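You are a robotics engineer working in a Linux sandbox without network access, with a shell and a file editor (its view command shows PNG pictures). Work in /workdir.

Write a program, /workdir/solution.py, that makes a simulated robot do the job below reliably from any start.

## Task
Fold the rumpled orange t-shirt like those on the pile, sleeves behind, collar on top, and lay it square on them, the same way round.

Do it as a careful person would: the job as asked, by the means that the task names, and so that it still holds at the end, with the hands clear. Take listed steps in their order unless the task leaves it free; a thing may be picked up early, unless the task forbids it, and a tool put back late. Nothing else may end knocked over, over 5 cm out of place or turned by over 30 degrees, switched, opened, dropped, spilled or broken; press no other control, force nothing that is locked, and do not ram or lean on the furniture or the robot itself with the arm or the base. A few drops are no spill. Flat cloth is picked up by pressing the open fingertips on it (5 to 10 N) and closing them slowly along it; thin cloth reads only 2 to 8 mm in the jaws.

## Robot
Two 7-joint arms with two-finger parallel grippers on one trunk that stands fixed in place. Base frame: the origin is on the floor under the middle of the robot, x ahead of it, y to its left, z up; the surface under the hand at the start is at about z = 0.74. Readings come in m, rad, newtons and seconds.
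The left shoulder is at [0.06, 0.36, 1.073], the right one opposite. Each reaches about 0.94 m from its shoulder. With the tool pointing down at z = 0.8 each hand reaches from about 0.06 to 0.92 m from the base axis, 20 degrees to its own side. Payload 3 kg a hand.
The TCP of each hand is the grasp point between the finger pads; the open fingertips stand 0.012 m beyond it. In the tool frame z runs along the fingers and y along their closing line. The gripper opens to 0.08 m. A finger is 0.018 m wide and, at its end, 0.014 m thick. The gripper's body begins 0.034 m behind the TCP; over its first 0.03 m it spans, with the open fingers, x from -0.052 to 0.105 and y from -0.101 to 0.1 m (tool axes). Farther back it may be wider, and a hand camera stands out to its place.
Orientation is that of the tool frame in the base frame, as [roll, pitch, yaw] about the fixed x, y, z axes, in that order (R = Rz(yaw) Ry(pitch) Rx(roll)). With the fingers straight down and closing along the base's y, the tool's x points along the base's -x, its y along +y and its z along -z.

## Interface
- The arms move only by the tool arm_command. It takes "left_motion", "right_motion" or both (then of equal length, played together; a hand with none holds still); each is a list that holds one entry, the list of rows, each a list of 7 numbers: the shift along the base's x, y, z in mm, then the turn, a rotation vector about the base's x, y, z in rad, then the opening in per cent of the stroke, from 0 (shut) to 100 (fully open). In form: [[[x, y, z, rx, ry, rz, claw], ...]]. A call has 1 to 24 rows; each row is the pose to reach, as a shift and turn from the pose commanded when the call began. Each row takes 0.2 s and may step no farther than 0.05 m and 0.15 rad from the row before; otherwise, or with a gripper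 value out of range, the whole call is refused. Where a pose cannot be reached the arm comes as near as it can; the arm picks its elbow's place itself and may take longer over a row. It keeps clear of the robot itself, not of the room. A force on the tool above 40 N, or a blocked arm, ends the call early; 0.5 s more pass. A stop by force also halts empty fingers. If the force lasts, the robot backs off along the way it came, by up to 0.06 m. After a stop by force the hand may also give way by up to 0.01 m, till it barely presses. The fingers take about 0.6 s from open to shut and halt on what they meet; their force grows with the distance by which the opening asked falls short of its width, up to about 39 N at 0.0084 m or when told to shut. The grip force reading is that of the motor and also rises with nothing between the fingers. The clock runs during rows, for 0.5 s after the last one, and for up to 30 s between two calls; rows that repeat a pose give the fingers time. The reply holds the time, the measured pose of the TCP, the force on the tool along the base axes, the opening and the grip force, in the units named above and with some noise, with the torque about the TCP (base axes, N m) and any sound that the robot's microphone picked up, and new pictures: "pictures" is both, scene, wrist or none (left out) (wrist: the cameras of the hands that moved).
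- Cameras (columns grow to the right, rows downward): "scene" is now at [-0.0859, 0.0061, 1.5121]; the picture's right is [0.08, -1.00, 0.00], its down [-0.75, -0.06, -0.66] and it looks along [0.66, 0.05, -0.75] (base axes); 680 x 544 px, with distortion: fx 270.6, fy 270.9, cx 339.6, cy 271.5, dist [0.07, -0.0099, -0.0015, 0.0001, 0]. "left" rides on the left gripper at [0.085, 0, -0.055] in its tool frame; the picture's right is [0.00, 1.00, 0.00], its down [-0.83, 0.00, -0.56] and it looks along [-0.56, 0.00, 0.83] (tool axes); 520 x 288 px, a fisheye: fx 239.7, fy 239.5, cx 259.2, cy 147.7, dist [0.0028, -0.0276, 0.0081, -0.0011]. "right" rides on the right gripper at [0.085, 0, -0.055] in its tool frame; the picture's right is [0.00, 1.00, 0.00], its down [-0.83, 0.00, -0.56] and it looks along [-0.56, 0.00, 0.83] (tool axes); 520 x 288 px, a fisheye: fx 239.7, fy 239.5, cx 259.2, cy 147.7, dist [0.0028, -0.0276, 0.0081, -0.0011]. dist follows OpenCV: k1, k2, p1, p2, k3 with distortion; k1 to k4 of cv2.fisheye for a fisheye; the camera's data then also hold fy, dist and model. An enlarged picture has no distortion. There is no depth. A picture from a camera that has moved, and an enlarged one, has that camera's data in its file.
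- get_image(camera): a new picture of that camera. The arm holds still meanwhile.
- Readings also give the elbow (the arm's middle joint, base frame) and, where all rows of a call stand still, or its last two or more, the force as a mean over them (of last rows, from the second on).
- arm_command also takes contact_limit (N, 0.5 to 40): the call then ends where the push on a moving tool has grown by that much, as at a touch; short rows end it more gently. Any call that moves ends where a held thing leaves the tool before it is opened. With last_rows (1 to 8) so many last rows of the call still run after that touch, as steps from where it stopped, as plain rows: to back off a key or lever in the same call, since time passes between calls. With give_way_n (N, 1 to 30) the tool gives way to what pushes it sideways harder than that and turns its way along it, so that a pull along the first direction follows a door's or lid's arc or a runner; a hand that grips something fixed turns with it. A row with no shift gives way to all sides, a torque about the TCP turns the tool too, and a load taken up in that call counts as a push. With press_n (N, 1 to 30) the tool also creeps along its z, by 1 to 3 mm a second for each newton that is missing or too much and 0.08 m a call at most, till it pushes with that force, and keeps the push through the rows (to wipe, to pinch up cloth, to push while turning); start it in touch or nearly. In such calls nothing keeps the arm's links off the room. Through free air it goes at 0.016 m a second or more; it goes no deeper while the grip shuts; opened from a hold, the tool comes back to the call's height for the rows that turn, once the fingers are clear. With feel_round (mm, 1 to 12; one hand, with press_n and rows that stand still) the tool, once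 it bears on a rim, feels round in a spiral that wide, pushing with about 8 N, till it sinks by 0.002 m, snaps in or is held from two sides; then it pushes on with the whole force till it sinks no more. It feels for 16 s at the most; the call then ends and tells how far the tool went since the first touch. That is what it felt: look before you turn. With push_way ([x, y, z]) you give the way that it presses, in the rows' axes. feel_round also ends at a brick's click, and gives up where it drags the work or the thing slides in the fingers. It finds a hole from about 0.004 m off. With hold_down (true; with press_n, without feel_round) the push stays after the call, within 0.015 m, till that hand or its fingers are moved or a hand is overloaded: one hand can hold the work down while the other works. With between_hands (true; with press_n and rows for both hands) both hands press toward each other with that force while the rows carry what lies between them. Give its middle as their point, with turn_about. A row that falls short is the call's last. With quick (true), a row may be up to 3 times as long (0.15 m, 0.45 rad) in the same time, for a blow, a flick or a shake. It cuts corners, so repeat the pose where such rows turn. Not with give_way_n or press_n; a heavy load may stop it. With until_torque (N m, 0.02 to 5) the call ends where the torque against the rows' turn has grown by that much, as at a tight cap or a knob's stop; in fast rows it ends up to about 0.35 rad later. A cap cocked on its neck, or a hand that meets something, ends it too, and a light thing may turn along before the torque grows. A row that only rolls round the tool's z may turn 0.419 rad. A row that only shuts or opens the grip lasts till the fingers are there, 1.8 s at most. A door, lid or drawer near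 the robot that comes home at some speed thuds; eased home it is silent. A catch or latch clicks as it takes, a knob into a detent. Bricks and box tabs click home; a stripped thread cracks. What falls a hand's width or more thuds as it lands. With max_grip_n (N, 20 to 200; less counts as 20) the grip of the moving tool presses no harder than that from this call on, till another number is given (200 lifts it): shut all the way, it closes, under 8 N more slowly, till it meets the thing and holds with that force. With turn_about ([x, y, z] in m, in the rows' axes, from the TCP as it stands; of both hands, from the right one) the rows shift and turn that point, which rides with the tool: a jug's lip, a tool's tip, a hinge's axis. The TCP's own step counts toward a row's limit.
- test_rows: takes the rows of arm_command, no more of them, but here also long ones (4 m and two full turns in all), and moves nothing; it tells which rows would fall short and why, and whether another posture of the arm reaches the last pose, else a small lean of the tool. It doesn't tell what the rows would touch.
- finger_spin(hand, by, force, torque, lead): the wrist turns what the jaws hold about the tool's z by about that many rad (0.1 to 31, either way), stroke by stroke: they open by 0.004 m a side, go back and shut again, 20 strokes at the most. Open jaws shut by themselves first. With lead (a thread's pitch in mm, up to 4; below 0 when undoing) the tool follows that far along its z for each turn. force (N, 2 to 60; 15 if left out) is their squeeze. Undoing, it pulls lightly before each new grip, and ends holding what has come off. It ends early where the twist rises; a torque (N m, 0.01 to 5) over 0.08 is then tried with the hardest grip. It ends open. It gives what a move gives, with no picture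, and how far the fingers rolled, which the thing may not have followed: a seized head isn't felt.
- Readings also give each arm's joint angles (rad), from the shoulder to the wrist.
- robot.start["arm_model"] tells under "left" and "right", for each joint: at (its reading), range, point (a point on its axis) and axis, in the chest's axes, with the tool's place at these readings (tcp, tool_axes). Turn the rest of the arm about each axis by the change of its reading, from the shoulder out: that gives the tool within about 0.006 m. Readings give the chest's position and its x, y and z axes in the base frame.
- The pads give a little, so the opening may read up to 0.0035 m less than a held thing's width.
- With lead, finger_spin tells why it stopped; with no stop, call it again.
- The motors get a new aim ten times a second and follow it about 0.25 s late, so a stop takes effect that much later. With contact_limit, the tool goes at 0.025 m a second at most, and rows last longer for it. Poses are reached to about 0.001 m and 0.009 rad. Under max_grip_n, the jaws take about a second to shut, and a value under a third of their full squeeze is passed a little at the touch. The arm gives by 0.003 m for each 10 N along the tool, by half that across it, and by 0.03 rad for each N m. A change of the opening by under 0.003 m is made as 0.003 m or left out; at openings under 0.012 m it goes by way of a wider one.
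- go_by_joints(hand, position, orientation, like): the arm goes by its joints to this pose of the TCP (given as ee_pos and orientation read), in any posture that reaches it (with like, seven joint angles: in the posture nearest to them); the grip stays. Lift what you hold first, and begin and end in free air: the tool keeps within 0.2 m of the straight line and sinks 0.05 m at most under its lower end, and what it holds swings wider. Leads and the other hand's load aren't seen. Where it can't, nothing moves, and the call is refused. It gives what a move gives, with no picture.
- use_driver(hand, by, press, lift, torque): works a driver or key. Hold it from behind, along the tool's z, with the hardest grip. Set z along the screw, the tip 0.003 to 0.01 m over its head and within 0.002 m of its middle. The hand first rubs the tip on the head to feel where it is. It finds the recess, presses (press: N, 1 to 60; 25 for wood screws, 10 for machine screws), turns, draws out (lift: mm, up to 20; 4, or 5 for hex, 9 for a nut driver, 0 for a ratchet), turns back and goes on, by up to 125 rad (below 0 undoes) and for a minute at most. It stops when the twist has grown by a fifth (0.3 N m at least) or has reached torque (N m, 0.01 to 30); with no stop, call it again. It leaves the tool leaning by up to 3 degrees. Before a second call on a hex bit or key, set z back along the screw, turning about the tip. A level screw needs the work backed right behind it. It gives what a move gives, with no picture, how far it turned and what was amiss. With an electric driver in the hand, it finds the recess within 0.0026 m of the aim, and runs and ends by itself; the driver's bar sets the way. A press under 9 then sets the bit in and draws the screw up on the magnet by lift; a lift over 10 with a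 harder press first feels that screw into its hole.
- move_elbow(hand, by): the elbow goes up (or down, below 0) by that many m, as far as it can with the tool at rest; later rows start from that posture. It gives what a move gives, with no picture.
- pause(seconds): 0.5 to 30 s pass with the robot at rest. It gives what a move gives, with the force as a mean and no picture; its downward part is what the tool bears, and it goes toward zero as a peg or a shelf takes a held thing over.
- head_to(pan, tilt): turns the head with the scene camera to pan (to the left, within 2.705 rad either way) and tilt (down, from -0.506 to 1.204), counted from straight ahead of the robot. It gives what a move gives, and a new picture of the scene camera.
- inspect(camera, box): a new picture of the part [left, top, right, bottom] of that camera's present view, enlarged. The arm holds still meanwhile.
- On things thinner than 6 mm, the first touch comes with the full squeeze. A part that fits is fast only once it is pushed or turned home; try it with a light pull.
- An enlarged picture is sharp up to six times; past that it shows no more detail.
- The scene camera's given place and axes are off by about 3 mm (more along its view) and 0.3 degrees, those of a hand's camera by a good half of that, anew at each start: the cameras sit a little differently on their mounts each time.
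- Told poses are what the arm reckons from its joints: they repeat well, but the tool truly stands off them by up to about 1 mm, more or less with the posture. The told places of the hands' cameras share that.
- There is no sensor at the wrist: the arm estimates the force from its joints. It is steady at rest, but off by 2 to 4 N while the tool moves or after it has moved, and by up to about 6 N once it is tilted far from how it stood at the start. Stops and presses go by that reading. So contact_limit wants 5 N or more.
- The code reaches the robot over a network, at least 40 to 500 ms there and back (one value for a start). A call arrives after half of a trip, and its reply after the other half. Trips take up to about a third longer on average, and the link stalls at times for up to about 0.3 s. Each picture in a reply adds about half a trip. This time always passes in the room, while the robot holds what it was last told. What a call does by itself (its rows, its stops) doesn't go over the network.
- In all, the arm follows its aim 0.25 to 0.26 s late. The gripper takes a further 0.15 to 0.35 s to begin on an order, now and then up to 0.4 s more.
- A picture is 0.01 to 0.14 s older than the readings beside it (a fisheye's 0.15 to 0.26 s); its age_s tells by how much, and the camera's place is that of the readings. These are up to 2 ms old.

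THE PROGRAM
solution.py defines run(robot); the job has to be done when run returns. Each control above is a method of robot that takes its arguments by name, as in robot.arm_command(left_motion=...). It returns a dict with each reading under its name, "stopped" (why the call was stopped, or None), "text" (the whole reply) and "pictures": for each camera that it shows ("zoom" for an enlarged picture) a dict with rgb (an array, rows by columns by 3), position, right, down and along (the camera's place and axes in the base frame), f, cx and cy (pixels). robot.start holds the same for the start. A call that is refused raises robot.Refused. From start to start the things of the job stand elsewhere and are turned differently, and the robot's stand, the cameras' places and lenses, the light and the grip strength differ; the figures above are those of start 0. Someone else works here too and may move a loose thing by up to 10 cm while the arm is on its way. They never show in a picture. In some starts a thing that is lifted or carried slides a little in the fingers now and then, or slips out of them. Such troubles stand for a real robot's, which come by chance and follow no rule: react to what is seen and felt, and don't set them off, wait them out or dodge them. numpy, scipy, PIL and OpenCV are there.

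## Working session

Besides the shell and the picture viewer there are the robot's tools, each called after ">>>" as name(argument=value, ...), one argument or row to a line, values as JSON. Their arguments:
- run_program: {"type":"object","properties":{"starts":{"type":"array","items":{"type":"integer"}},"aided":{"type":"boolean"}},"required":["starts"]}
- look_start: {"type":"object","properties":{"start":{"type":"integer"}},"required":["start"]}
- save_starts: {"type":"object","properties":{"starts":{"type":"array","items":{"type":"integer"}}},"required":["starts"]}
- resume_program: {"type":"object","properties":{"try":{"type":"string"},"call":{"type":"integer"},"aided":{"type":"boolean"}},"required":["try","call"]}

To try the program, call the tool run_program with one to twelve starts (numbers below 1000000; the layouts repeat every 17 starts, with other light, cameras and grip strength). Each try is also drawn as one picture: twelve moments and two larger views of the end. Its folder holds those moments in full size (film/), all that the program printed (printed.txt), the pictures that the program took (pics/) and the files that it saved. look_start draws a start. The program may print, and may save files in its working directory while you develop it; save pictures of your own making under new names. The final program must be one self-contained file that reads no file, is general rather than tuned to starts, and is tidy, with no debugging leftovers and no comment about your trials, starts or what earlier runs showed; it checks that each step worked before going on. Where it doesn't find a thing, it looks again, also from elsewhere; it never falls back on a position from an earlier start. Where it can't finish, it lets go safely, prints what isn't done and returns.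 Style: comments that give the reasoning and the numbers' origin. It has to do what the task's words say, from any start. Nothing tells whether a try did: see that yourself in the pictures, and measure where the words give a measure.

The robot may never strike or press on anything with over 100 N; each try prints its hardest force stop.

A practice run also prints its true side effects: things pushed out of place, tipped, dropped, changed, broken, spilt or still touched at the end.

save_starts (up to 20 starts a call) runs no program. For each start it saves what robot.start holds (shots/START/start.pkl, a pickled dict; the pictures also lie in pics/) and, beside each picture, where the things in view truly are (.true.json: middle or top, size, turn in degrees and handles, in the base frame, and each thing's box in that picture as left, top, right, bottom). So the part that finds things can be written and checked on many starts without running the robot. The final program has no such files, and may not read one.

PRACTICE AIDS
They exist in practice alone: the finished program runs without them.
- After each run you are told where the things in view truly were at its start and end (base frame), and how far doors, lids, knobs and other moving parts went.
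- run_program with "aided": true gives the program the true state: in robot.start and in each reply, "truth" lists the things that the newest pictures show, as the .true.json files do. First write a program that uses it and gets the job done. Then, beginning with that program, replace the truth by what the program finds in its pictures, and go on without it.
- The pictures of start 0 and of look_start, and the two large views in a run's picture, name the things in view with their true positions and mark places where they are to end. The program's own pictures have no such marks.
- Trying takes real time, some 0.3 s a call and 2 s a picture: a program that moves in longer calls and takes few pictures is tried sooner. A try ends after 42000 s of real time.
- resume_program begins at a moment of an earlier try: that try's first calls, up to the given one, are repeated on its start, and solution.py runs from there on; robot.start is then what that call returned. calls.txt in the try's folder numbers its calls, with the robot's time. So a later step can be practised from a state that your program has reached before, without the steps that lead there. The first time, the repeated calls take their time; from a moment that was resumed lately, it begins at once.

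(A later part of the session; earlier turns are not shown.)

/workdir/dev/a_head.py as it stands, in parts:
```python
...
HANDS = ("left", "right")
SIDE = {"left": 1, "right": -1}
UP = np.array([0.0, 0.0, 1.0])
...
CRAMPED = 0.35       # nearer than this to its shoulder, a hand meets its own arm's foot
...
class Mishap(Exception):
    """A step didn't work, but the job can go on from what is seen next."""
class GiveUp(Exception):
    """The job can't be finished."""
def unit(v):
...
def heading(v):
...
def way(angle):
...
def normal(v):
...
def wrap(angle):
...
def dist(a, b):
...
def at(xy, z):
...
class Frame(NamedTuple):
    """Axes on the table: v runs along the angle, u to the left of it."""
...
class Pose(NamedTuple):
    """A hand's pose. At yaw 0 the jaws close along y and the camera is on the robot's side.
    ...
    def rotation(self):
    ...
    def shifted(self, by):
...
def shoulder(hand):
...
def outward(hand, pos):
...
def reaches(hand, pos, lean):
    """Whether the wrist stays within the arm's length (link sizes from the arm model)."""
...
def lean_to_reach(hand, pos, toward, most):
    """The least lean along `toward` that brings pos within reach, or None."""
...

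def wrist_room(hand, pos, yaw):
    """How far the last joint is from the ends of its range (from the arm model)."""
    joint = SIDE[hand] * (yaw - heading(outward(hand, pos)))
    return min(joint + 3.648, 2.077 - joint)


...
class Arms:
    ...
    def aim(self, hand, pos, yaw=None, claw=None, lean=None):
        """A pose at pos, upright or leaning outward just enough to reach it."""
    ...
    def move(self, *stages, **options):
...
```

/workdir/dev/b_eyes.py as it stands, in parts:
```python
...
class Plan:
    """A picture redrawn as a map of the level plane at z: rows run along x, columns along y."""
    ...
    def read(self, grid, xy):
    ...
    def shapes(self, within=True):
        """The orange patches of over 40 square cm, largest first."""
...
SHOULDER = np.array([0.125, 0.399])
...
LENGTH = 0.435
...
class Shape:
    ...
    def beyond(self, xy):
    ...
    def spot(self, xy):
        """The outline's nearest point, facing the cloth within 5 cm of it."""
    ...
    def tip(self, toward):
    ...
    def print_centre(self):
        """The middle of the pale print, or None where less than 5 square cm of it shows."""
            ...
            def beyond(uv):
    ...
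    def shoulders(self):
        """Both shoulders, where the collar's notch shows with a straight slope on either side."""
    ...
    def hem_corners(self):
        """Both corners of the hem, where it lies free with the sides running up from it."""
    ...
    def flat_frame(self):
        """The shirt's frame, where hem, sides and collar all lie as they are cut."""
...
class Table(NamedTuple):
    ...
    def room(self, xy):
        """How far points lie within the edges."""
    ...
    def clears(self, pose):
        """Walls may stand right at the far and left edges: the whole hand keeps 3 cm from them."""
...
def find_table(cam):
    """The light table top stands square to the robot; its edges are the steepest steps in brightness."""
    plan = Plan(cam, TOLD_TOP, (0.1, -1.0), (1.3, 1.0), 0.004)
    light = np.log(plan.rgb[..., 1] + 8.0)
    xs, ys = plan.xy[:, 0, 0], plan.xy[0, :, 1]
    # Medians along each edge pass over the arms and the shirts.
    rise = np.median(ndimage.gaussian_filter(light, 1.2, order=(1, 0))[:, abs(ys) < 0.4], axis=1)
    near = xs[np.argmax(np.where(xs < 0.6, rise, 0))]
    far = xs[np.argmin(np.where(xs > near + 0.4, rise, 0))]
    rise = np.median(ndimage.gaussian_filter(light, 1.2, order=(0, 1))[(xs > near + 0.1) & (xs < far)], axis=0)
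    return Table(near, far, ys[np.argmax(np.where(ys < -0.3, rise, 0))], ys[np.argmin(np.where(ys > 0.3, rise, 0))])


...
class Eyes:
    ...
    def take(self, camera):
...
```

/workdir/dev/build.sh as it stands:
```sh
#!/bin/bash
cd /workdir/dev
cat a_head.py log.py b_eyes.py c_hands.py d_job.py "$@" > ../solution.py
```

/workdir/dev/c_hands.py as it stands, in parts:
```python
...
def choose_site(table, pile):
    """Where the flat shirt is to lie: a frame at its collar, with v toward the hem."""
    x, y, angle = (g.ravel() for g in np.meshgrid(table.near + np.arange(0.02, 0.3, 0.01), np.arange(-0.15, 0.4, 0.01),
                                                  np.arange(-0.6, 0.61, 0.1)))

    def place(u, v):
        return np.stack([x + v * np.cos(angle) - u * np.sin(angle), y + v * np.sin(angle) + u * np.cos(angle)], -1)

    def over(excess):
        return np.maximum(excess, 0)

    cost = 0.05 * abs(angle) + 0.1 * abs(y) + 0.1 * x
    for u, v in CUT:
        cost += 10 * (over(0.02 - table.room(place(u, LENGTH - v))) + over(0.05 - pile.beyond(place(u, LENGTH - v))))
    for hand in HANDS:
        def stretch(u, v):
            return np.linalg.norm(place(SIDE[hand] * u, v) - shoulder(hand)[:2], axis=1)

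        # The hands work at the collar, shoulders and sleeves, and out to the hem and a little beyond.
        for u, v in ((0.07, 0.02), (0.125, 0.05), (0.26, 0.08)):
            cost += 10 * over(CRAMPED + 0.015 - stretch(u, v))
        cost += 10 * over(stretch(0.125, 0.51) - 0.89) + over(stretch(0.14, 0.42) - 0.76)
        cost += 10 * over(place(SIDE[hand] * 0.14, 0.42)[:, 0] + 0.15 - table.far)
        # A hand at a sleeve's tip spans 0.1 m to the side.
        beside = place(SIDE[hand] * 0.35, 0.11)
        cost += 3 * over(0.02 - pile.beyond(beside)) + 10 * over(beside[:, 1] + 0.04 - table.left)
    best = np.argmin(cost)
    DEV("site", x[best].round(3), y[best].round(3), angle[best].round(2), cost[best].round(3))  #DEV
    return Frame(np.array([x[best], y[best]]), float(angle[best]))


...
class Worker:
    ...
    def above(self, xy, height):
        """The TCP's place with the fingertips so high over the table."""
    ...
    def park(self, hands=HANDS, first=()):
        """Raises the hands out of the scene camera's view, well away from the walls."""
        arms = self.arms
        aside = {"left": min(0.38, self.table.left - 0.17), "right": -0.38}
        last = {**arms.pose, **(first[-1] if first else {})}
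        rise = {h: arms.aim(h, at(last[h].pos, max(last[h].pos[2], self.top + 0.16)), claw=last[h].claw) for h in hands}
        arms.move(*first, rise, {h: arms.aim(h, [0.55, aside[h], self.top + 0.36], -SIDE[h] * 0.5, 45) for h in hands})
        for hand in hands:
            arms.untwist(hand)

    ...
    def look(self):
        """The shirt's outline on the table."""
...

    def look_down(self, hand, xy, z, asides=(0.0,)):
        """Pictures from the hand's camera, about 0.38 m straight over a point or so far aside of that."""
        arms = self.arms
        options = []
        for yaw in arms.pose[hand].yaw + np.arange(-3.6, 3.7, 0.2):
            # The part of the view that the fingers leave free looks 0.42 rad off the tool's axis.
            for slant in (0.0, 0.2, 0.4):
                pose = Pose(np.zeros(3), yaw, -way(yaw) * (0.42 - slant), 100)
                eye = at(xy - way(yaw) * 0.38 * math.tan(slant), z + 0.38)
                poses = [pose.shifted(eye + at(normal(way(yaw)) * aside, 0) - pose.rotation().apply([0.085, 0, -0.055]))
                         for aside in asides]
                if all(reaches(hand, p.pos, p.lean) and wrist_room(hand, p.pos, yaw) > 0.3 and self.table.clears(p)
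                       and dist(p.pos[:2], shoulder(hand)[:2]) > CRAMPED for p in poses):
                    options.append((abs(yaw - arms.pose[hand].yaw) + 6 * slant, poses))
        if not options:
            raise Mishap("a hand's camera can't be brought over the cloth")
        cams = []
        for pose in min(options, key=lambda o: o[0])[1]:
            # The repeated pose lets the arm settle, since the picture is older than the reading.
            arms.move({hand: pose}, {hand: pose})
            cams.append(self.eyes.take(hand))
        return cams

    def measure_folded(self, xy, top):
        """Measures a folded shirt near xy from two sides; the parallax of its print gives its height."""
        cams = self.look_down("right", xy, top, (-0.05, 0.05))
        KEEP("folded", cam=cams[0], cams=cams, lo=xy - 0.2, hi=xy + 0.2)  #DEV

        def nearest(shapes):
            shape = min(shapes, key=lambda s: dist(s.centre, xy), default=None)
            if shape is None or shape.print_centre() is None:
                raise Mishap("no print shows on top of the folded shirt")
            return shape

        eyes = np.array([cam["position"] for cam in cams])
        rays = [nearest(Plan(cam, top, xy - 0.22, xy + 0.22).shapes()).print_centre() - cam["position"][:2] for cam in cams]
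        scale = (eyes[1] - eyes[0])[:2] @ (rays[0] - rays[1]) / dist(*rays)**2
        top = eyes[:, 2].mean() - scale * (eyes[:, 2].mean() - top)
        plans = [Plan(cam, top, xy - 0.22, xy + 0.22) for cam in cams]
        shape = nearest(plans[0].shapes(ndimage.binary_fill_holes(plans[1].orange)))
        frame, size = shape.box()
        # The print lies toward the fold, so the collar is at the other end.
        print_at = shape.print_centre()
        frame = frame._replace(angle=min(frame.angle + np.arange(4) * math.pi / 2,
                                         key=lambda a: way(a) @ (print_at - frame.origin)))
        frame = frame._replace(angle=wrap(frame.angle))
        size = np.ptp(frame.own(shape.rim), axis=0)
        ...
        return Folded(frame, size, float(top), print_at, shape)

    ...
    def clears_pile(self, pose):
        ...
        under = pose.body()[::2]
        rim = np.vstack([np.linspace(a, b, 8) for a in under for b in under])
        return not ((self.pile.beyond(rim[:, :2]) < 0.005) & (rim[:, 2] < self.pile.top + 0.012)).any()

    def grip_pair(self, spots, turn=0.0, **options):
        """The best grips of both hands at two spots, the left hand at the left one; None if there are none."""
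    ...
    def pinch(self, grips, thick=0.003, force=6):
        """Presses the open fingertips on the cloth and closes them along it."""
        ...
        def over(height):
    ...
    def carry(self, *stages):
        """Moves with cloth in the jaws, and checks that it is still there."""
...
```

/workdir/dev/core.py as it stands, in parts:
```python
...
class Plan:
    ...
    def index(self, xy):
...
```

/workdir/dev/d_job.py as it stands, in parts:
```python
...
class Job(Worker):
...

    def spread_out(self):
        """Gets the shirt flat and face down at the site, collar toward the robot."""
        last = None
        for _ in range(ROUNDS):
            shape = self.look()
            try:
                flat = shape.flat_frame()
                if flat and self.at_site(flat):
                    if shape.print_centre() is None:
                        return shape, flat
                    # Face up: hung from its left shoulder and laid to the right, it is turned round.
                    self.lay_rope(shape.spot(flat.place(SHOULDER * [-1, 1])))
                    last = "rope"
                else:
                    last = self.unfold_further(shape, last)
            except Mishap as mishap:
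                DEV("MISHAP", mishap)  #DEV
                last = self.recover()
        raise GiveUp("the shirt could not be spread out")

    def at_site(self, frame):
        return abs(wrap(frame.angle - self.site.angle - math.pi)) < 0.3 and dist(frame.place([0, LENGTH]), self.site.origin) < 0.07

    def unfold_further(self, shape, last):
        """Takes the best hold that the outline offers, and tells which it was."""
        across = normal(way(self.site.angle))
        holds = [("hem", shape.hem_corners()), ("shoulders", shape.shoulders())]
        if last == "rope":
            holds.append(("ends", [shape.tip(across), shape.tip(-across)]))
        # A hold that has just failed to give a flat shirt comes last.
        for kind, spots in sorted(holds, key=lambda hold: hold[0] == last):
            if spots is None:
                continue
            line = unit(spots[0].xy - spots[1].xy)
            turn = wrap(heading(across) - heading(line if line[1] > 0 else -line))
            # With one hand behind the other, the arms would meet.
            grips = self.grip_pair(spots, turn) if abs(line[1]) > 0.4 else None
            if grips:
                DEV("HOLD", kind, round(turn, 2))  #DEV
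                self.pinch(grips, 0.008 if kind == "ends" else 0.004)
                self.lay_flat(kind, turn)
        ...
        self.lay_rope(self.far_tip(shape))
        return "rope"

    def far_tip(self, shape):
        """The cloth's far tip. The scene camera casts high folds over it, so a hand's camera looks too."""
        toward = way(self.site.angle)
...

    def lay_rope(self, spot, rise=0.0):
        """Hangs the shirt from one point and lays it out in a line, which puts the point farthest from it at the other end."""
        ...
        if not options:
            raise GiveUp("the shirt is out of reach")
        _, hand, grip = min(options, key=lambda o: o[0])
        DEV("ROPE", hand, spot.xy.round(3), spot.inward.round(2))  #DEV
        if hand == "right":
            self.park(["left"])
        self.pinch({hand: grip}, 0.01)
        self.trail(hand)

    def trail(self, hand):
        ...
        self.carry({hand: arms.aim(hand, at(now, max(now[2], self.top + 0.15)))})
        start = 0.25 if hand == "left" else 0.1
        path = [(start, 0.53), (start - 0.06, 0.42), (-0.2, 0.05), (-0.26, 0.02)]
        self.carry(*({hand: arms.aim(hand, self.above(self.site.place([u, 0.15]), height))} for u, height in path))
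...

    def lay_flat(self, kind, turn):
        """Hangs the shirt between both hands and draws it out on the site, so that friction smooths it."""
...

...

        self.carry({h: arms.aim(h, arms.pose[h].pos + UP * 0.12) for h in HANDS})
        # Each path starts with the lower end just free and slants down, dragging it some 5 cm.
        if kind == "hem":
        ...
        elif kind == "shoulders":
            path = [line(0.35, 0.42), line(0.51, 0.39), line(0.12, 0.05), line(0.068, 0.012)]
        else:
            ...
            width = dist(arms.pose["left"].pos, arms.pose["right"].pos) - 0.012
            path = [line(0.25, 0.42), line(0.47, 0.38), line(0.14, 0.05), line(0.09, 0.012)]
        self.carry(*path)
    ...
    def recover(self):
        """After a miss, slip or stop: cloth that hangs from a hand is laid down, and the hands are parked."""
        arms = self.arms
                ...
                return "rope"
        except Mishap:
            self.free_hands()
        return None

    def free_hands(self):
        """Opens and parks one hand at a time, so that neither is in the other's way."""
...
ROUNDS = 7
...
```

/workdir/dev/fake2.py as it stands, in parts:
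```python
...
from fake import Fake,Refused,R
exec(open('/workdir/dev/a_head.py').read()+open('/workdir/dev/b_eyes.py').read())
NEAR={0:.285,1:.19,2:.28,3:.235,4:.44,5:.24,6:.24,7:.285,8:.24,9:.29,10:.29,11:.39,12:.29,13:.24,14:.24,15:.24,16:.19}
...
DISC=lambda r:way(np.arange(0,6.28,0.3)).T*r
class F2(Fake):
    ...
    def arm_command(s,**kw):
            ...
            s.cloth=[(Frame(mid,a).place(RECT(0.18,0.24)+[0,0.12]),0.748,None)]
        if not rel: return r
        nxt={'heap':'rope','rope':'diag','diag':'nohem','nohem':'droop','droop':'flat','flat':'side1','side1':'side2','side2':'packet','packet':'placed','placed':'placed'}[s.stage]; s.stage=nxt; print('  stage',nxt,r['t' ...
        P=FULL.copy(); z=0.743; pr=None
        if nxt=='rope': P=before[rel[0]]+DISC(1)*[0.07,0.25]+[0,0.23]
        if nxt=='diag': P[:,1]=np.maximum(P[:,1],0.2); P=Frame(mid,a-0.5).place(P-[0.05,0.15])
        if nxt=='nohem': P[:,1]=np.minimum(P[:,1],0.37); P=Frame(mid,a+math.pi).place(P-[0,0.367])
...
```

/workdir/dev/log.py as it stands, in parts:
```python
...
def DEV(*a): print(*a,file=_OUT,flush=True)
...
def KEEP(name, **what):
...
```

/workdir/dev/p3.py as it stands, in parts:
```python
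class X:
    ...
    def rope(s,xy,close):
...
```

```bash
cd /workdir; python3 - <<'E'
p='/workdir/dev/d_job.py'; s=open(p).read()
a=s.index("    def spread_out(self):"); b=s.index("    def lay_rope(self")
s=s[:a]+'''    def spread_out(self):
        """Gets the shirt flat and face down at the site, collar toward the robot."""
        last, failed = None, []
        for _ in range(ROUNDS):
            shape = self.look()
            flat = shape.flat_frame()
            placed = flat is not None and self.at_site(flat)
            if placed and shape.print_centre() is None:
                return shape, flat
            kind, grips, turn = ("rope", None, 0) if placed else self.choose_hold(shape, last, failed)
            DEV("HOLD", kind, round(turn, 2), "placed" if placed else "")  #DEV
            try:
                if grips:
                    self.pinch(grips, 0.008 if kind == "ends" else 0.004)
                    self.lay_flat(kind, turn)
                elif placed:
                    # It is face up. Its left side must come to the right hand, and that is where a rope's held end goes.
                    self.lay_rope(shape.spot(flat.place(SHOULDER * [-1, 1])))
                else:
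                    # After a failure, another side of the cloth is tried.
                    self.lay_rope(self.true_tip(shape, way(self.site.angle + 2.0 * (failed.count("rope") // 2))))
                last, failed = kind, []
            except Mishap as mishap:
                DEV("MISHAP", mishap)  #DEV
                failed.append(kind)
                if self.recover():
                    last, failed = "rope", []
        raise GiveUp("the shirt could not be spread out")

    def at_site(self, frame):
        return abs(wrap(frame.angle - self.site.angle - math.pi)) < 0.3 and dist(frame.place([0, LENGTH]), self.site.origin) < 0.07

    def choose_hold(self, shape, last, failed):
        """The best two-handed hold that the outline offers, its grips and the turn that squares it; else a rope."""
        across = normal(way(self.site.angle))
        holds = [("hem", shape.hem_corners()), ("shoulders", shape.shoulders())]
        if last == "rope":
            holds.append(("ends", [shape.tip(across), shape.tip(-across)]))
        # A hold that has just not given a flat shirt comes last; one that went wrong twice is left out.
        for kind, spots in sorted(holds, key=lambda hold: hold[0] == last):
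            if spots is None or failed.count(kind) > 1:
                continue
            line = unit(spots[0].xy - spots[1].xy)
            turn = wrap(heading(across) - heading(line if line[1] > 0 else -line))
            # With one hand behind the other, the arms would meet.
            grips = self.grip_pair(spots, turn) if abs(line[1]) > 0.4 else None
            if grips:
                return kind, grips, turn
        return "rope", None, 0

    def true_tip(self, shape, toward):
        """The cloth's tip on one side. The scene camera casts high folds over it, so a hand's camera looks too."""
        plan = shape.plan
        xy = shape.tip(toward).xy - toward * 0.05
        hand = next((h for h in HANDS if self.viewpoints(h, xy, self.top)), None)
        if hand is None:
            return shape.tip(toward)
        cam = self.look_down(hand, xy, self.top)[0]
        KEEP("tip", cam=cam, lo=xy - 0.2, hi=xy + 0.2)  #DEV
        top_view = Plan(cam, plan.z, plan.low, plan.xy[-1, -1] + plan.cell / 2)
        unseen = ~top_view.seen | (np.linalg.norm(plan.xy - xy, axis=-1) > 0.14)
        return (plan.shapes(shape.mask & (top_view.orange | unseen)) or [shape])[0].tip(toward)

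'''+s[b:]
s=s.replace('''            raise GiveUp("the shirt is out of reach")
        _, hand''','''            raise Mishap("the cloth's tip is out of reach")
        _, hand''')
s=s.replace('''        if hand == "right":
            self.park(["left"])
''','''        self.park([h for h in HANDS if h != hand])
''')
s=s.replace('''        """After a miss, slip or stop: cloth that hangs from a hand is laid down, and the hands are parked."""''','''        """Parks the hands after a miss, slip or stop; tells whether cloth that still hung was laid as a rope."""''')
s=s.replace('''                return "rope"
        except Mishap:
            self.free_hands()
        return None''','''        except Mishap:
            self.free_hands()
            return False
        return bool(hanging)''')
open(p,'w').write(s)
p='/workdir/dev/c_hands.py'; s=open(p).read()
a=s.index("    def look_down(self"); b=s.index("    def measure_folded(")
s=s[:a]+'''    def viewpoints(self, hand, xy, z, asides=(0.0,)):
        """Poses with the hand's camera 0.38 m over a point, or so far aside of that; none if out of reach."""
        now = self.arms.pose[hand].yaw
        options = [(math.inf, [])]
        for yaw in now + np.arange(-3.6, 3.7, 0.2):
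            for slant in (0.0, 0.2, 0.4):
                # The part of the view that the fingers leave free looks 0.42 rad off the tool's axis.
                pose = Pose(np.zeros(3), yaw, -way(yaw) * (0.42 - slant), 100)
                pos = at(xy - way(yaw) * 0.38 * math.tan(slant), z + 0.38) - pose.rotation().apply([0.085, 0, -0.055])
                poses = [pose.shifted(pos + at(normal(way(yaw)) * aside, 0)) for aside in asides]
                if all(reaches(hand, p.pos, p.lean) and wrist_room(hand, p.pos, yaw) > 0.3 and self.table.clears(p)
                       and dist(p.pos[:2], shoulder(hand)[:2]) > CRAMPED for p in poses):
                    options.append((abs(yaw - now) + 6 * slant, poses))
        return min(options, key=lambda o: o[0])[1]

    def look_down(self, hand, xy, z, asides=(0.0,)):
        poses = self.viewpoints(hand, xy, z, asides)
        if not poses:
            raise Mishap("a hand's camera can't be brought over the cloth")
        cams = []
        for pose in poses:
            # The repeated pose lets the arm settle, since the picture is older than the reading.
            self.arms.move({hand: pose}, {hand: pose})
            cams.append(self.eyes.take(hand))
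        return cams

'''+s[b:]
s=s.replace('''        arms.move(*first, rise, {h: arms.aim(h, [0.55, aside[h], self.top + 0.36], -SIDE[h] * 0.5, 45) for h in hands})
''','''        parked = {h: arms.aim(h, [0.55, aside[h], self.top + 0.36], -SIDE[h] * 0.5, 45) for h in hands}
        if first or any(dist(parked[h].pos, arms.pose[h].pos) > 0.02 for h in hands):
            arms.move(*first, rise, parked)
''')
open(p,'w').write(s)
p='/workdir/dev/fake2.py'; s=open(p).read()
s=s.replace("Frame(mid,a-0.5).place(P-[0.05,0.15])","Frame(mid,a+0.5).place(P-[0.06,0.2])")
open(p,'w').write(s)
E
dev/build.sh; python3 dev/fake2.py 0; grep -v "rows" /tmp/fk/full.txt | grep -v "^      T" | grep -v keep | cut -c1-200
```

```text
===== 0
  stage rope 38.7
  stage diag 61.6
  stage nohem 81.7
  stage droop 101.8
  stage flat 116.1
  stage side1 130.6
  stage side2 145.3
  stage packet 162.5
  stage placed 187.1
0 {'lift': 0.24, 'land': 0.0, 'lean': 0.0, 'sweep': 0.0, 'past': 0.026}
folded [ 0.529 -0.428] 32.0 [0.19  0.231] top 0.782 print [ 0.    -0.059] fill 1.004 [([0.529, -0.428], -58.0, 0), ([0.525, -0.43], -61.0, 0)]
site 0.334 0.01 -0.0 0.034
survey [ 0.284  1.    -0.752  0.66 ] 0.7424999999999999 [ 0.0003 -0.0002  0.    ]
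   flat 57.1 8.5 0.031
   hem 25.8
HOLD rope 0 
ROPE left [ 0.675 -0.025] [-1.    0.03]
   thickness {'left': np.float64(0.0)} {'left': np.float64(0.09)}
   flat 29.4 18.9 0.055
   hem 12.3
HOLD ends -0.01 
   thickness {'left': np.float64(0.0), 'right': np.float64(0.0)} {'left': np.float64(0.07), 'right': np.float64(1.05)}
   flat 26.8 14.8 0.084
   hem 9.9
   collar 0.3 2
HOLD shoulders -0.49 
   thickness {'left': np.float64(0.0), 'right': np.float64(0.0)} {'left': np.float64(0.09), 'right': np.float64(0.09)}
   flat 18.4 16.8 0.133
   hem 0.2
HOLD hem -0.0 
   thickness {'left': np.float64(0.0), 'right': np.float64(0.0)} {'left': np.float64(0.01), 'right': np.float64(0.01)}
   flat 0.3 0.3 0.141
FLAT 101.8
sleeves [[0.209, 0.323], [0.209, 0.322]]
   thickness {'left': np.float64(0.0), 'right': np.float64(0.0)} {'left': np.float64(0.07), 'right': np.float64(0.07)}
   flat 0.3 0.3 0.148
sleeves [[0.254, 0.322], [0.254, 0.324]]
   thickness {'left': np.float64(0.0)} {'left': np.float64(0.07)}
side left [np.float64(0.092), np.float64(0.092), np.float64(0.092), np.float64(0.092), np.float64(0.092)]
   thickness {'right': np.float64(0.0)} {'right': np.float64(0.34)}
side right [np.float64(0.092), np.float64(0.092), np.float64(0.092), np.float64(0.092), np.float64(0.092)]
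   thickness {'left': np.float64(0.0), 'right': np.float64(0.0)} {'left': np.float64(0.09), 'right': np.float64(0.09)}
half [-0.     0.041] hem 0.002 0.28 fold 0.074
folded [ 0.529 -0.428] 32.0 [0.19 0.23] top 0.783 print [ 0.    -0.059] fill 1.004 [([0.529, -0.428], -58.0, 0), ([0.525, -0.43], -61.0, 0)]
folded [0.509 0.011] 0.6 [0.182 0.232] top 0.76 print [ 0.    -0.055] fill 0.999 [([0.529, -0.428], -58.0, 0), ([0.525, -0.43], -61.0, 0)]
   thickness {'right': np.float64(0.0)} {'right': np.float64(0.01)}
folded [ 0.529 -0.428] 32.0 [0.191 0.222] top 0.8 print [ 0.    -0.055] fill 1.006 [([0.529, -0.428], -58.0, 0), ([0.525, -0.43], -61.0, 0)]
```

```bash
cd /workdir; for k in 1 2 3 4 5 6 7 8; do python3 dev/fake2.py $k | tail -1 | tr '\n' ' '; grep -E "^site|MISHAP|NOT DONE" /tmp/fk/full$k.txt | cut -c1-100 | tr '\n' ';'; grep -o "{'[lr].*np.float64([0-9.]*)}$" /tmp/fk/full$k.txt | sed 's/.*} {//; s/np.float64//g; s/[a-z:() ]//g' | tr -d "'}" | tr '\n' ' '; echo; done
```

```text
  stage placed 192.0 site 0.328 0.08 -0.1 0.374;0.09 0.1 0.1,0.78 0.31,0.0 0.06,0.08 0.06 1.07 0.1,0.08 0.01 
  stage placed 187.9 site 0.338 0.0 -0.0 0.034;0.09 0.06,0.72 0.09,0.09 0.01,0.01 0.07,0.07 0.07 0.07 0.09,0.09 0.12 
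  stage placed 184.9 site 0.348 0.1 -0.1 0.05;0.09 0.05,0.4 0.1,0.08 0.02,0.0 0.06,0.08 0.06 0.08 0.1,0.08 0.09 
  stage placed 227.2 site 0.47 0.37 -0.5 0.629;1.11 0.33,0.16 0.14,2.43 2.67,1.19 0.02,0.12 0.68 0.12 0.14,0.04 0.61 
  stage placed 187.7 site 0.332 0.0 -0.0 0.033;0.09 0.06,0.06 0.09,0.09 0.01,0.01 0.07,0.07 0.07 0.07 0.09,0.09 0.11 
Not done: the shirt could not be spread out site 0.376 0.32 -0.6 0.1;MISHAP the cloth's tip is out of reach;MISHAP the cloth's tip is out of reach;MISHAP the cloth's tip is out of reach;NOT DONE the shirt could not be spread out;0.15 0.17 0.81,0.03 0.15 
  stage placed 188.6 site 0.33 0.08 -0.1 0.046;0.09 0.05,0.73 0.1,0.62 0.02,1.32 0.06,0.08 0.06 0.08 0.1,0.08 0.13 
  stage placed 186.7 site 0.346 0.05 -0.1 0.045;0.1 0.05,1.07 0.1,0.08 0.02,0.0 0.06,0.08 0.06 0.35 0.1,0.08 0.08 
```

```bash
cd /workdir; for k in 9 10 11 12 13 14 15 16; do python3 dev/fake2.py $k | tail -1 | tr '\n' ' '; grep -E "^site|MISHAP|NOT DONE" /tmp/fk/full$k.txt | cut -c1-100 | tr '\n' ';'; grep -o "{'[lr].*np.float64([0-9.]*)}$" /tmp/fk/full$k.txt | sed 's/.*} {//; s/np.float64//g; s/[a-z:() ]//g' | tr -d "'}" | tr '\n' ' '; echo; done
```

```text
  stage placed 191.7 site 0.348 0.04 -0.0 0.039;0.09 0.06,0.25 0.09,0.09 0.01,0.01 0.07,0.07 0.07 0.07 0.09,0.09 0.09 
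  stage placed 193.7 site 0.34 0.03 -0.0 0.037;site 0.34 0.03 -0.0 0.037;site 0.34 0.03 -0.0 0.037;0.09 0.09 0.06,0.43 0.01,0.01 0.07,0.4 0.07 0.4 0.09,0.09 0.11 
  stage placed 190.6 site 0.396 0.02 -0.0 0.097;0.19 0.06,1.05 0.09,0.09 0.16,0.31 0.07,0.07 0.07 0.07 0.09,0.09 0.06 
  stage placed 191.5 site 0.356 0.13 -0.2 0.063;0.11 0.11 0.11,0.07 0.03,0.01 0.05,0.09 0.05 0.75 0.11,0.07 0.08 
  stage placed 201.5 site 0.356 0.19 -0.5 0.092;0.14 0.44 0.14,0.04 0.16,0.27 0.02,0.12 0.02 0.12 0.14,0.04 0.05 
  stage placed 192.9 site 0.348 0.14 -0.3 0.071;0.11 0.12 0.12,0.06 0.04,0.02 0.04,0.1 0.04 0.37 0.12,0.06 0.11 
  stage placed 185.5 site 0.352 0.1 -0.1 0.05;0.09 0.05,0.41 0.1,0.08 0.02,0.0 0.06,0.08 0.06 0.08 0.1,0.08 0.1 
  stage placed 192.2 site 0.328 0.04 -0.0 0.195;0.09 0.06,0.53 0.09,0.09 0.01,0.01 0.07,0.07 0.07 0.4 0.09,0.09 0.12 
```

```bash
cd /workdir; python3 - <<'E'
exec(open('/workdir/dev/a_head.py').read())
for z in (0.752,0.77,0.9,1.05,1.14,1.2,1.28):
    print(z,[(m,max(round(r,3) for r in np.arange(0.5,1.0,0.005) if lean_to_reach('left',np.array([0.06+r,0.36,z]),np.array([1.,0]),m) is not None)) for m in (0,0.2,0.4,0.6,1.0,1.3)])
p='/workdir/dev/c_hands.py'; s=open(p).read()
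s=s.replace("table.near + np.arange(0.02, 0.3, 0.01)","table.near + np.arange(-0.005, 0.3, 0.01)")
s=s.replace("cost = 0.05 * abs(angle) + 0.1 * abs(y) + 0.1 * x","cost = 0.15 * abs(angle) + 0.1 * abs(y) + 0.1 * x")
s=s.replace('''        cost += 10 * (over(0.02 - table.room(place(u, LENGTH - v))) + over(0.05 - pile.beyond(place(u, LENGTH - v))))''','''        room = table.room(place(u, LENGTH - v))
        cost += 0.2 * over(0.03 - room) + 10 * over(-0.005 - room) + 10 * over(0.05 - pile.beyond(place(u, LENGTH - v)))''')
s=s.replace("10 * over(stretch(0.125, 0.51) - 0.89)","3 * over(stretch(0.125, 0.48) - 0.89)")
open(p,'w').write(s)
p='/workdir/dev/d_job.py'; s=open(p).read()
s=s.replace('''        start = 0.25 if hand == "left" else 0.1
        path = [(start, 0.53), (start - 0.06, 0.42), (-0.2, 0.05), (-0.26, 0.02)]''','''        start = next((u for u in np.arange(0.28, 0, -0.02) if in_reach(hand, self.above(self.site.place([u, 0.15]), 0.53))), 0)
        path = [(start, 0.53), (start - 0.06, 0.42), (-0.17, 0.05), (-0.23, 0.02)]''')
s=s.replace('''        self.carry({h: arms.aim(h, arms.pose[h].pos + UP * 0.12) for h in HANDS})
''','''        def out_to(v, height):
            lines = [line(v - back, height) for back in np.arange(0, 0.15, 0.01)]
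            return next((poses for poses in lines if all(in_reach(h, poses[h].pos) for h in HANDS)), lines[-1])

        self.carry({h: arms.aim(h, arms.pose[h].pos + UP * 0.12) for h in HANDS})
''')
s=s.replace("line(0.35, 0.42), line(0.51, 0.39)","line(0.3, 0.42), out_to(0.51, 0.39)").replace("line(0.47, 0.38)","out_to(0.47, 0.38)")
open(p,'w').write(s)
p='/workdir/dev/a_head.py'; s=open(p).read()
s=s.replace('''def wrist_room(''','''def in_reach(hand, pos):
    return lean_to_reach(hand, pos, outward(hand, pos), 1.3) is not None


def wrist_room(''')
open(p,'w').write(s)
p='/workdir/dev/fake2.py'; s=open(p).read()
s=s.replace("P=before[rel[0]]+DISC(1)*[0.07,0.25]+[0,0.23]","P=Frame(before[rel[0]],heading(s.came)).place(DISC(1)*[0.07,0.25]-[0,0.23])")
s=s.replace("        if not rel: return r\n","        if not rel:\n            s.came=np.array(r['left_ee_pos'][:2])-L; return r\n")
open(p,'w').write(s)
E
dev/build.sh; for k in 1 4 6 11 13 16; do python3 dev/fake2.py $k | tail -1 | tr '\n' ' '; grep -E "^site|MISHAP|NOT DONE" /tmp/fk/full$k.txt | cut -c1-100 | tr '\n' ';'; grep -o "{'[lr].*np.float64([0-9.]*)}$" /tmp/fk/full$k.txt | sed 's/.*} {//; s/np.float64//g; s/[a-z:() ]//g' | tr -d "'}" | tr '\n' ' '; echo; done; grep -v "^      T" /tmp/fk/full4.txt | grep rows | sed 's/F=[^q]*q=[^]]*]//g' | cut -c1-170 | tail -52
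```

```text
0.752 [(0, np.float64(0.765)), (0.2, np.float64(0.8)), (0.4, np.float64(0.83)), (0.6, np.float64(0.845)), (1.0, np.float64(0.855)), (1.3, np.float64(0.855))]
0.77 [(0, np.float64(0.77)), (0.2, np.float64(0.805)), (0.4, np.float64(0.835)), (0.6, np.float64(0.855)), (1.0, np.float64(0.86)), (1.3, np.float64(0.86))]
0.9 [(0, np.float64(0.775)), (0.2, np.float64(0.815)), (0.4, np.float64(0.85)), (0.6, np.float64(0.875)), (1.0, np.float64(0.895)), (1.3, np.float64(0.895))]
1.05 [(0, np.float64(0.75)), (0.2, np.float64(0.795)), (0.4, np.float64(0.835)), (0.6, np.float64(0.87)), (1.0, np.float64(0.91)), (1.3, np.float64(0.91))]
1.14 [(0, np.float64(0.72)), (0.2, np.float64(0.765)), (0.4, np.float64(0.81)), (0.6, np.float64(0.85)), (1.0, np.float64(0.9)), (1.3, np.float64(0.91))]
1.2 [(0, np.float64(0.69)), (0.2, np.float64(0.74)), (0.4, np.float64(0.79)), (0.6, np.float64(0.83)), (1.0, np.float64(0.89)), (1.3, np.float64(0.905))]
1.28 [(0, np.float64(0.635)), (0.2, np.float64(0.69)), (0.4, np.float64(0.745)), (0.6, np.float64(0.795)), (1.0, np.float64(0.865)), (1.3, np.float64(0.885))]
  stage placed 191.0 site 0.323 0.07 -0.1 0.421;0.09 0.1 0.1,0.78 0.31,0.0 0.06,0.35 0.06 1.07 0.1,0.08 0.01 
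  stage placed 190.9 site 0.415 0.0 -0.0 0.147;0.71 0.06,0.07 0.09,0.09 0.72,1.05 0.07,0.07 0.07 0.07 0.09,0.09 0.04 
  stage placed 202.3 site 0.371 0.3 -0.6 0.157;0.15 0.01,0.12 0.15,0.03 0.07,0.26 0.01,0.18 0.01 0.4 0.15,0.03 0.09 
  stage placed 187.0 site 0.371 0.0 -0.0 0.058;0.19 0.06,0.06 0.09,0.09 0.01,0.01 0.07,0.07 0.07 0.07 0.09,0.09 0.06 
Not done: the cloth is out of the hands' reach site 0.351 0.14 -0.3 0.119;NOT DONE the cloth is out of the hands' reach;0.11 0.12 0.45,0.06 0.04,0.02 0.04,0.1 0.04 
  stage placed 193.1 site 0.323 0.04 -0.0 0.211;0.09 0.06,0.25 0.09,0.09 0.01,0.01 0.07,0.07 0.07 0.4 0.09,0.09 0.12 
[1s t=54.7] 6 rows {'contact_limit': 6}  | l [0.665, 0.28, 1.1745] err=0 yaw=-0.10 lean=0.00  | r [0.665, -0.28, 1.1745] err=0 yaw=0.04 lean=0.00 
[1s t=59.0] 18 rows   | l [0.505, 0.274, 0.7665] err=0 yaw=-0.10 lean=0.00  | r [0.505, -0.274, 0.7665] err=0 yaw=0.04 lean=0.00 
[1s t=62.7] 15 rows   | l [0.55, 0.38, 1.1025] err=0 yaw=-0.50 lean=0.00  | r [0.55, -0.38, 1.1025] err=0 yaw=0.50 lean=0.00 
[1s t=66.8] 17 rows   | l [0.6313, 0.145, 0.7625] err=0 yaw=-1.07 lean=0.00  | r [0.7529, -0.0748, 0.7625] err=0 yaw=2.07 lean=0.00 
[1s t=68.3] 4 rows {'press_n': 6, 'push_way': [0, 0, -1]}  | l [0.6313, 0.145, 0.7545] err=8 yaw=-1.07 lean=0.00  | r [0.7529, -0.0748, 0.7545] err=8 yaw=2.07 lean=0.00 
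[1s t=70.6] 8 rows   | l [0.6234, 0.1407, 0.757] err=0 yaw=-1.07 lean=0.00  | r [0.745, -0.0791, 0.757] err=0 yaw=2.07 lean=0.00 
[1s t=71.9] 3 rows   | l [0.6234, 0.1407, 0.877] err=0 yaw=-1.07 lean=0.00  | r [0.745, -0.0791, 0.877] err=0 yaw=2.07 lean=0.00 
[1s t=77.4] 24 rows   | l [0.6, 0.1256, 0.8612] err=0 yaw=-1.57 lean=0.15  | r [0.6, -0.1256, 0.8612] err=0 yaw=1.57 lean=0.15 
[1s t=78.9] 4 rows   | l [0.483, 0.1256, 0.7665] err=0 yaw=-1.57 lean=0.00  | r [0.483, -0.1256, 0.7665] err=0 yaw=1.57 lean=0.00 
[1s t=83.2] 18 rows   | l [0.55, 0.38, 1.1025] err=0 yaw=-0.50 lean=0.00  | r [0.55, -0.38, 1.1025] err=0 yaw=0.50 lean=0.00 
[1s t=86.9] 15 rows   | l [0.8314, 0.1414, 0.764] err=0 yaw=-0.48 lean=0.20  | r [0.83, -0.14, 0.764] err=0 yaw=0.18 lean=0.20 
[1s t=88.4] 4 rows {'press_n': 6, 'push_way': [0, 0, -1]}  | l [0.8314, 0.1414, 0.7545] err=10 yaw=-0.48 lean=0.20  | r [0.83, -0.14, 0.7545] err=10 yaw=0.18 lean=0.20 
[1s t=90.7] 8 rows   | l [0.8274, 0.1338, 0.757] err=0 yaw=-0.48 lean=0.20  | r [0.8286, -0.1327, 0.757] err=0 yaw=0.18 lean=0.20 
[1s t=92.0] 3 rows   | l [0.8274, 0.1338, 0.877] err=0 yaw=-0.48 lean=0.12  | r [0.8286, -0.1327, 0.877] err=0 yaw=0.18 lean=0.12 
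[1s t=97.5] 24 rows   | l [0.6625, 0.1333, 0.9095] err=0 yaw=-0.48 lean=0.12  | r [0.6625, -0.1333, 0.9095] err=0 yaw=0.18 lean=0.12 
[1s t=99.2] 5 rows   | l [0.826, 0.1333, 0.7665] err=0 yaw=-0.48 lean=0.17  | r [0.826, -0.1333, 0.7665] err=0 yaw=0.18 lean=0.18 
[1s t=103.7] 19 rows   | l [0.55, 0.38, 1.1025] err=0 yaw=-0.50 lean=0.00  | r [0.55, -0.38, 1.1025] err=0 yaw=0.50 lean=0.00 
[1s t=106.8] 12 rows   | l [0.5293, 0.192, 0.7635] err=0 yaw=-0.00 lean=0.00  | r [0.5278, -0.193, 0.7635] err=0 yaw=-0.00 lean=0.00 
[1s t=108.3] 4 rows {'press_n': 6, 'push_way': [0, 0, -1]}  | l [0.5293, 0.192, 0.7545] err=9 yaw=-0.00 lean=0.00  | r [0.5278, -0.193, 0.7545] err=9 yaw=-0.00 lean=0.00 
[1s t=110.6] 8 rows   | l [0.5293, 0.183, 0.757] err=0 yaw=-0.00 lean=0.00  | r [0.5278, -0.184, 0.757] err=0 yaw=-0.00 lean=0.00 
[1s t=111.5] 1 rows   | l [0.5293, 0.183, 0.782] err=0 yaw=-0.00 lean=0.00  | r [0.5278, -0.184, 0.782] err=0 yaw=-0.00 lean=0.00 
[1s t=113.2] 5 rows {'contact_limit': 6}  | l [0.5236, 0.2268, 0.7795] err=0 yaw=-0.00 lean=0.00  | r [0.5235, -0.2272, 0.7795] err=0 yaw=-0.00 lean=0.00 
[1s t=114.1] 1 rows   | l [0.5236, 0.2268, 0.7625] err=0 yaw=-0.00 lean=0.00  | r [0.5235, -0.2272, 0.7625] err=0 yaw=-0.00 lean=0.00 
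[1s t=118.0] 16 rows   | l [0.55, 0.38, 1.1025] err=0 yaw=-0.50 lean=0.00  | r [0.55, -0.38, 1.1025] err=0 yaw=0.50 lean=0.00 
[2s t=120.9] 11 rows   | l [0.5237, 0.2372, 0.7615] err=0 yaw=-0.00 lean=0.00 
[2s t=122.4] 4 rows {'press_n': 6, 'push_way': [0, 0, -1]}  | l [0.5237, 0.2372, 0.7545] err=7 yaw=-0.00 lean=0.00 
[2s t=124.7] 8 rows   | l [0.5237, 0.2282, 0.757] err=0 yaw=-0.00 lean=0.00 
[2s t=127.8] 12 rows   | l [0.5237, -0.0398, 0.7669] err=0 yaw=-0.00 lean=0.00 
[2s t=132.5] 20 rows   | l [0.55, 0.38, 1.1025] err=0 yaw=-0.50 lean=0.00 
[2s t=135.4] 11 rows   | r [0.5243, -0.2379, 0.7615] err=0 yaw=-0.00 lean=0.00 
[2s t=136.9] 4 rows {'press_n': 6, 'push_way': [0, 0, -1]}  | r [0.5243, -0.2379, 0.7545] err=7 yaw=-0.00 lean=0.00 
[2s t=139.2] 8 rows   | r [0.5243, -0.2289, 0.757] err=0 yaw=-0.00 lean=0.00 
[2s t=142.3] 12 rows   | r [0.5243, 0.0393, 0.7669] err=0 yaw=-0.00 lean=0.00 
[2s t=147.0] 20 rows   | r [0.55, -0.38, 1.1025] err=0 yaw=0.50 lean=0.00 
[2s t=150.5] 14 rows   | l [0.4466, 0.072, 0.7655] err=0 yaw=-1.57 lean=0.00  | r [0.4454, -0.072, 0.7655] err=0 yaw=1.57 lean=0.00 
[2s t=152.0] 4 rows {'press_n': 6, 'push_way': [0, 0, -1]}  | l [0.4466, 0.072, 0.7545] err=11 yaw=-1.57 lean=0.00  | r [0.4454, -0.072, 0.7545] err=11 yaw=1.57 lean=0.00
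[2s t=154.3] 8 rows   | l [0.4556, 0.072, 0.757] err=0 yaw=-1.57 lean=0.00  | r [0.4544, -0.072, 0.757] err=0 yaw=1.57 lean=0.00 
[2s t=156.6] 8 rows   | l [0.4556, 0.072, 0.9945] err=0 yaw=-1.57 lean=0.00  | r [0.4544, -0.072, 0.9945] err=0 yaw=1.57 lean=0.00 
[2s t=159.5] 11 rows   | l [0.6606, 0.07, 0.7745] err=0 yaw=-1.57 lean=0.00  | r [0.6594, -0.074, 0.7745] err=0 yaw=1.57 lean=0.00 
[2s t=164.0] 19 rows   | l [0.55, 0.38, 1.1025] err=0 yaw=-0.50 lean=0.00  | r [0.55, -0.38, 1.1025] err=0 yaw=0.50 lean=0.00 
[2s t=166.7] 10 rows   | r [0.769, -0.3722, 1.0776] err=0 yaw=1.30 lean=0.42 
[2s t=168.2] 4 rows   | r [0.6727, -0.3455, 1.0776] err=0 yaw=1.30 lean=0.42 
[2s t=170.9] 10 rows   | r [0.6185, 0.0664, 1.0576] err=0 yaw=1.90 lean=0.42 
[2s t=172.4] 4 rows   | r [0.5238, 0.034, 1.0576] err=0 yaw=1.90 lean=0.42 
[2s t=177.3] 21 rows   | r [0.5893, -0.0756, 0.7715] err=0 yaw=-0.01 lean=0.00 
[2s t=178.8] 4 rows {'press_n': 9, 'push_way': [0, 0, -1]}  | r [0.5893, -0.0756, 0.7545] err=17 yaw=-0.01 lean=0.00 
[2s t=181.1] 8 rows   | r [0.5894, -0.0666, 0.757] err=0 yaw=-0.01 lean=0.00 
[2s t=186.6] 24 rows   | r [0.7312, -0.4997, 0.8138] err=0 yaw=0.28 lean=0.55 
[2s t=190.9] 18 rows   | r [0.55, -0.38, 1.1025] err=0 yaw=0.50 lean=0.00 
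[2s t=193.6] 10 rows   | r [0.7689, -0.3722, 1.0969] err=0 yaw=1.30 lean=0.42 
[2s t=195.1] 4 rows   | r [0.6726, -0.3455, 1.0969] err=0 yaw=1.30 lean=0.42 
[2s t=197.6] 9 rows   | r [0.55, -0.38, 1.1025] err=0 yaw=0.50 lean=0.00 
```

```bash
cd /workdir; python3 - <<'E'
p='/workdir/dev/b_eyes.py'; s=open(p).read()
s=s.replace("light = np.log(plan.rgb[..., 1] + 8.0)","light = plan.rgb[..., 1].astype(float)")
open(p,'w').write(s)
p='/workdir/dev/c_hands.py'; s=open(p).read()
s=s.replace("rim[:, 2] < self.pile.top + 0.012","rim[:, 2] < self.pile.top")
s=s.replace("3 * over(0.02 - pile.beyond(beside))","1 * over(0.02 - pile.beyond(beside))")
open(p,'w').write(s)
E
python3 /tmp/t4.py | head -17 | cut -c1-40; dev/build.sh; for k in 1 4 6 13; do python3 dev/fake2.py $k | tail -1 | tr '\n' ' '; grep -E "^site|MISHAP|NOT DONE" /tmp/fk/full$k.txt | cut -c1-100 | tr '\n' ';'; echo; done
```

```text
0 [ 0.292  0.992 -0.748  0.652] [(np.flo
1 [ 0.192  0.884 -0.692  0.7  ] [(np.flo
2 [ 0.284  0.976 -0.856  0.54 ] [(np.flo
3 [ 0.24   0.94  -0.748  0.652] [(np.flo
4 [ 0.444  1.148 -0.744  0.66 ] [(np.flo
5 [ 0.24   0.932 -0.84   0.544] [(np.flo
6 [ 0.244  0.948 -0.66   0.748] [(np.flo
7 [ 0.288  0.98  -0.644  0.744] [(np.flo
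8 [ 0.24  0.94 -0.74  0.66] [(np.float64
9 [ 0.292  0.996 -0.804  0.604] [(np.flo
10 [ 0.292  0.996 -0.792  0.604] [(np.fl
11 [ 0.396  1.104 -0.9    0.512] [(np.fl
12 [ 0.292  0.992 -0.704  0.696] [(np.fl
13 [ 0.24   0.94  -0.736  0.656] [(np.fl
14 [ 0.24   0.948 -0.756  0.652] [(np.fl
15 [ 0.24   0.944 -0.748  0.656] [(np.fl
16 [ 0.192  0.892 -0.888  0.504] [(np.fl
  stage placed 186.0 site 0.327 0.08 -0.1 0.324;
  stage placed 197.3 site 0.435 0.0 -0.0 0.187;
  stage placed 201.6 site 0.365 0.39 -0.5 0.151;
  stage placed 186.7 site 0.355 0.12 -0.1 0.119;
```

```bash
cd /workdir; python3 - <<'E'
p='/workdir/dev/c_hands.py'; s=open(p).read()
s=s.replace("+ over(stretch(0.14, 0.42) - 0.76)","+ over(stretch(0.14, 0.42) - 0.76) + 2 * over(stretch(-0.045, 0.11) - 0.76)")
open(p,'w').write(s)
E
dev/build.sh; for k in 6 7; do python3 dev/fake2.py $k | tail -1 | tr '\n' ' '; grep -E "^site|MISHAP|NOT DONE" /tmp/fk/full$k.txt | cut -c1-100 | tr '\n' ';'; echo; done
```

```text
  stage placed 195.9 site 0.375 0.26 -0.6 0.167;
  stage placed 187.6 site 0.339 0.08 -0.1 0.057;
```

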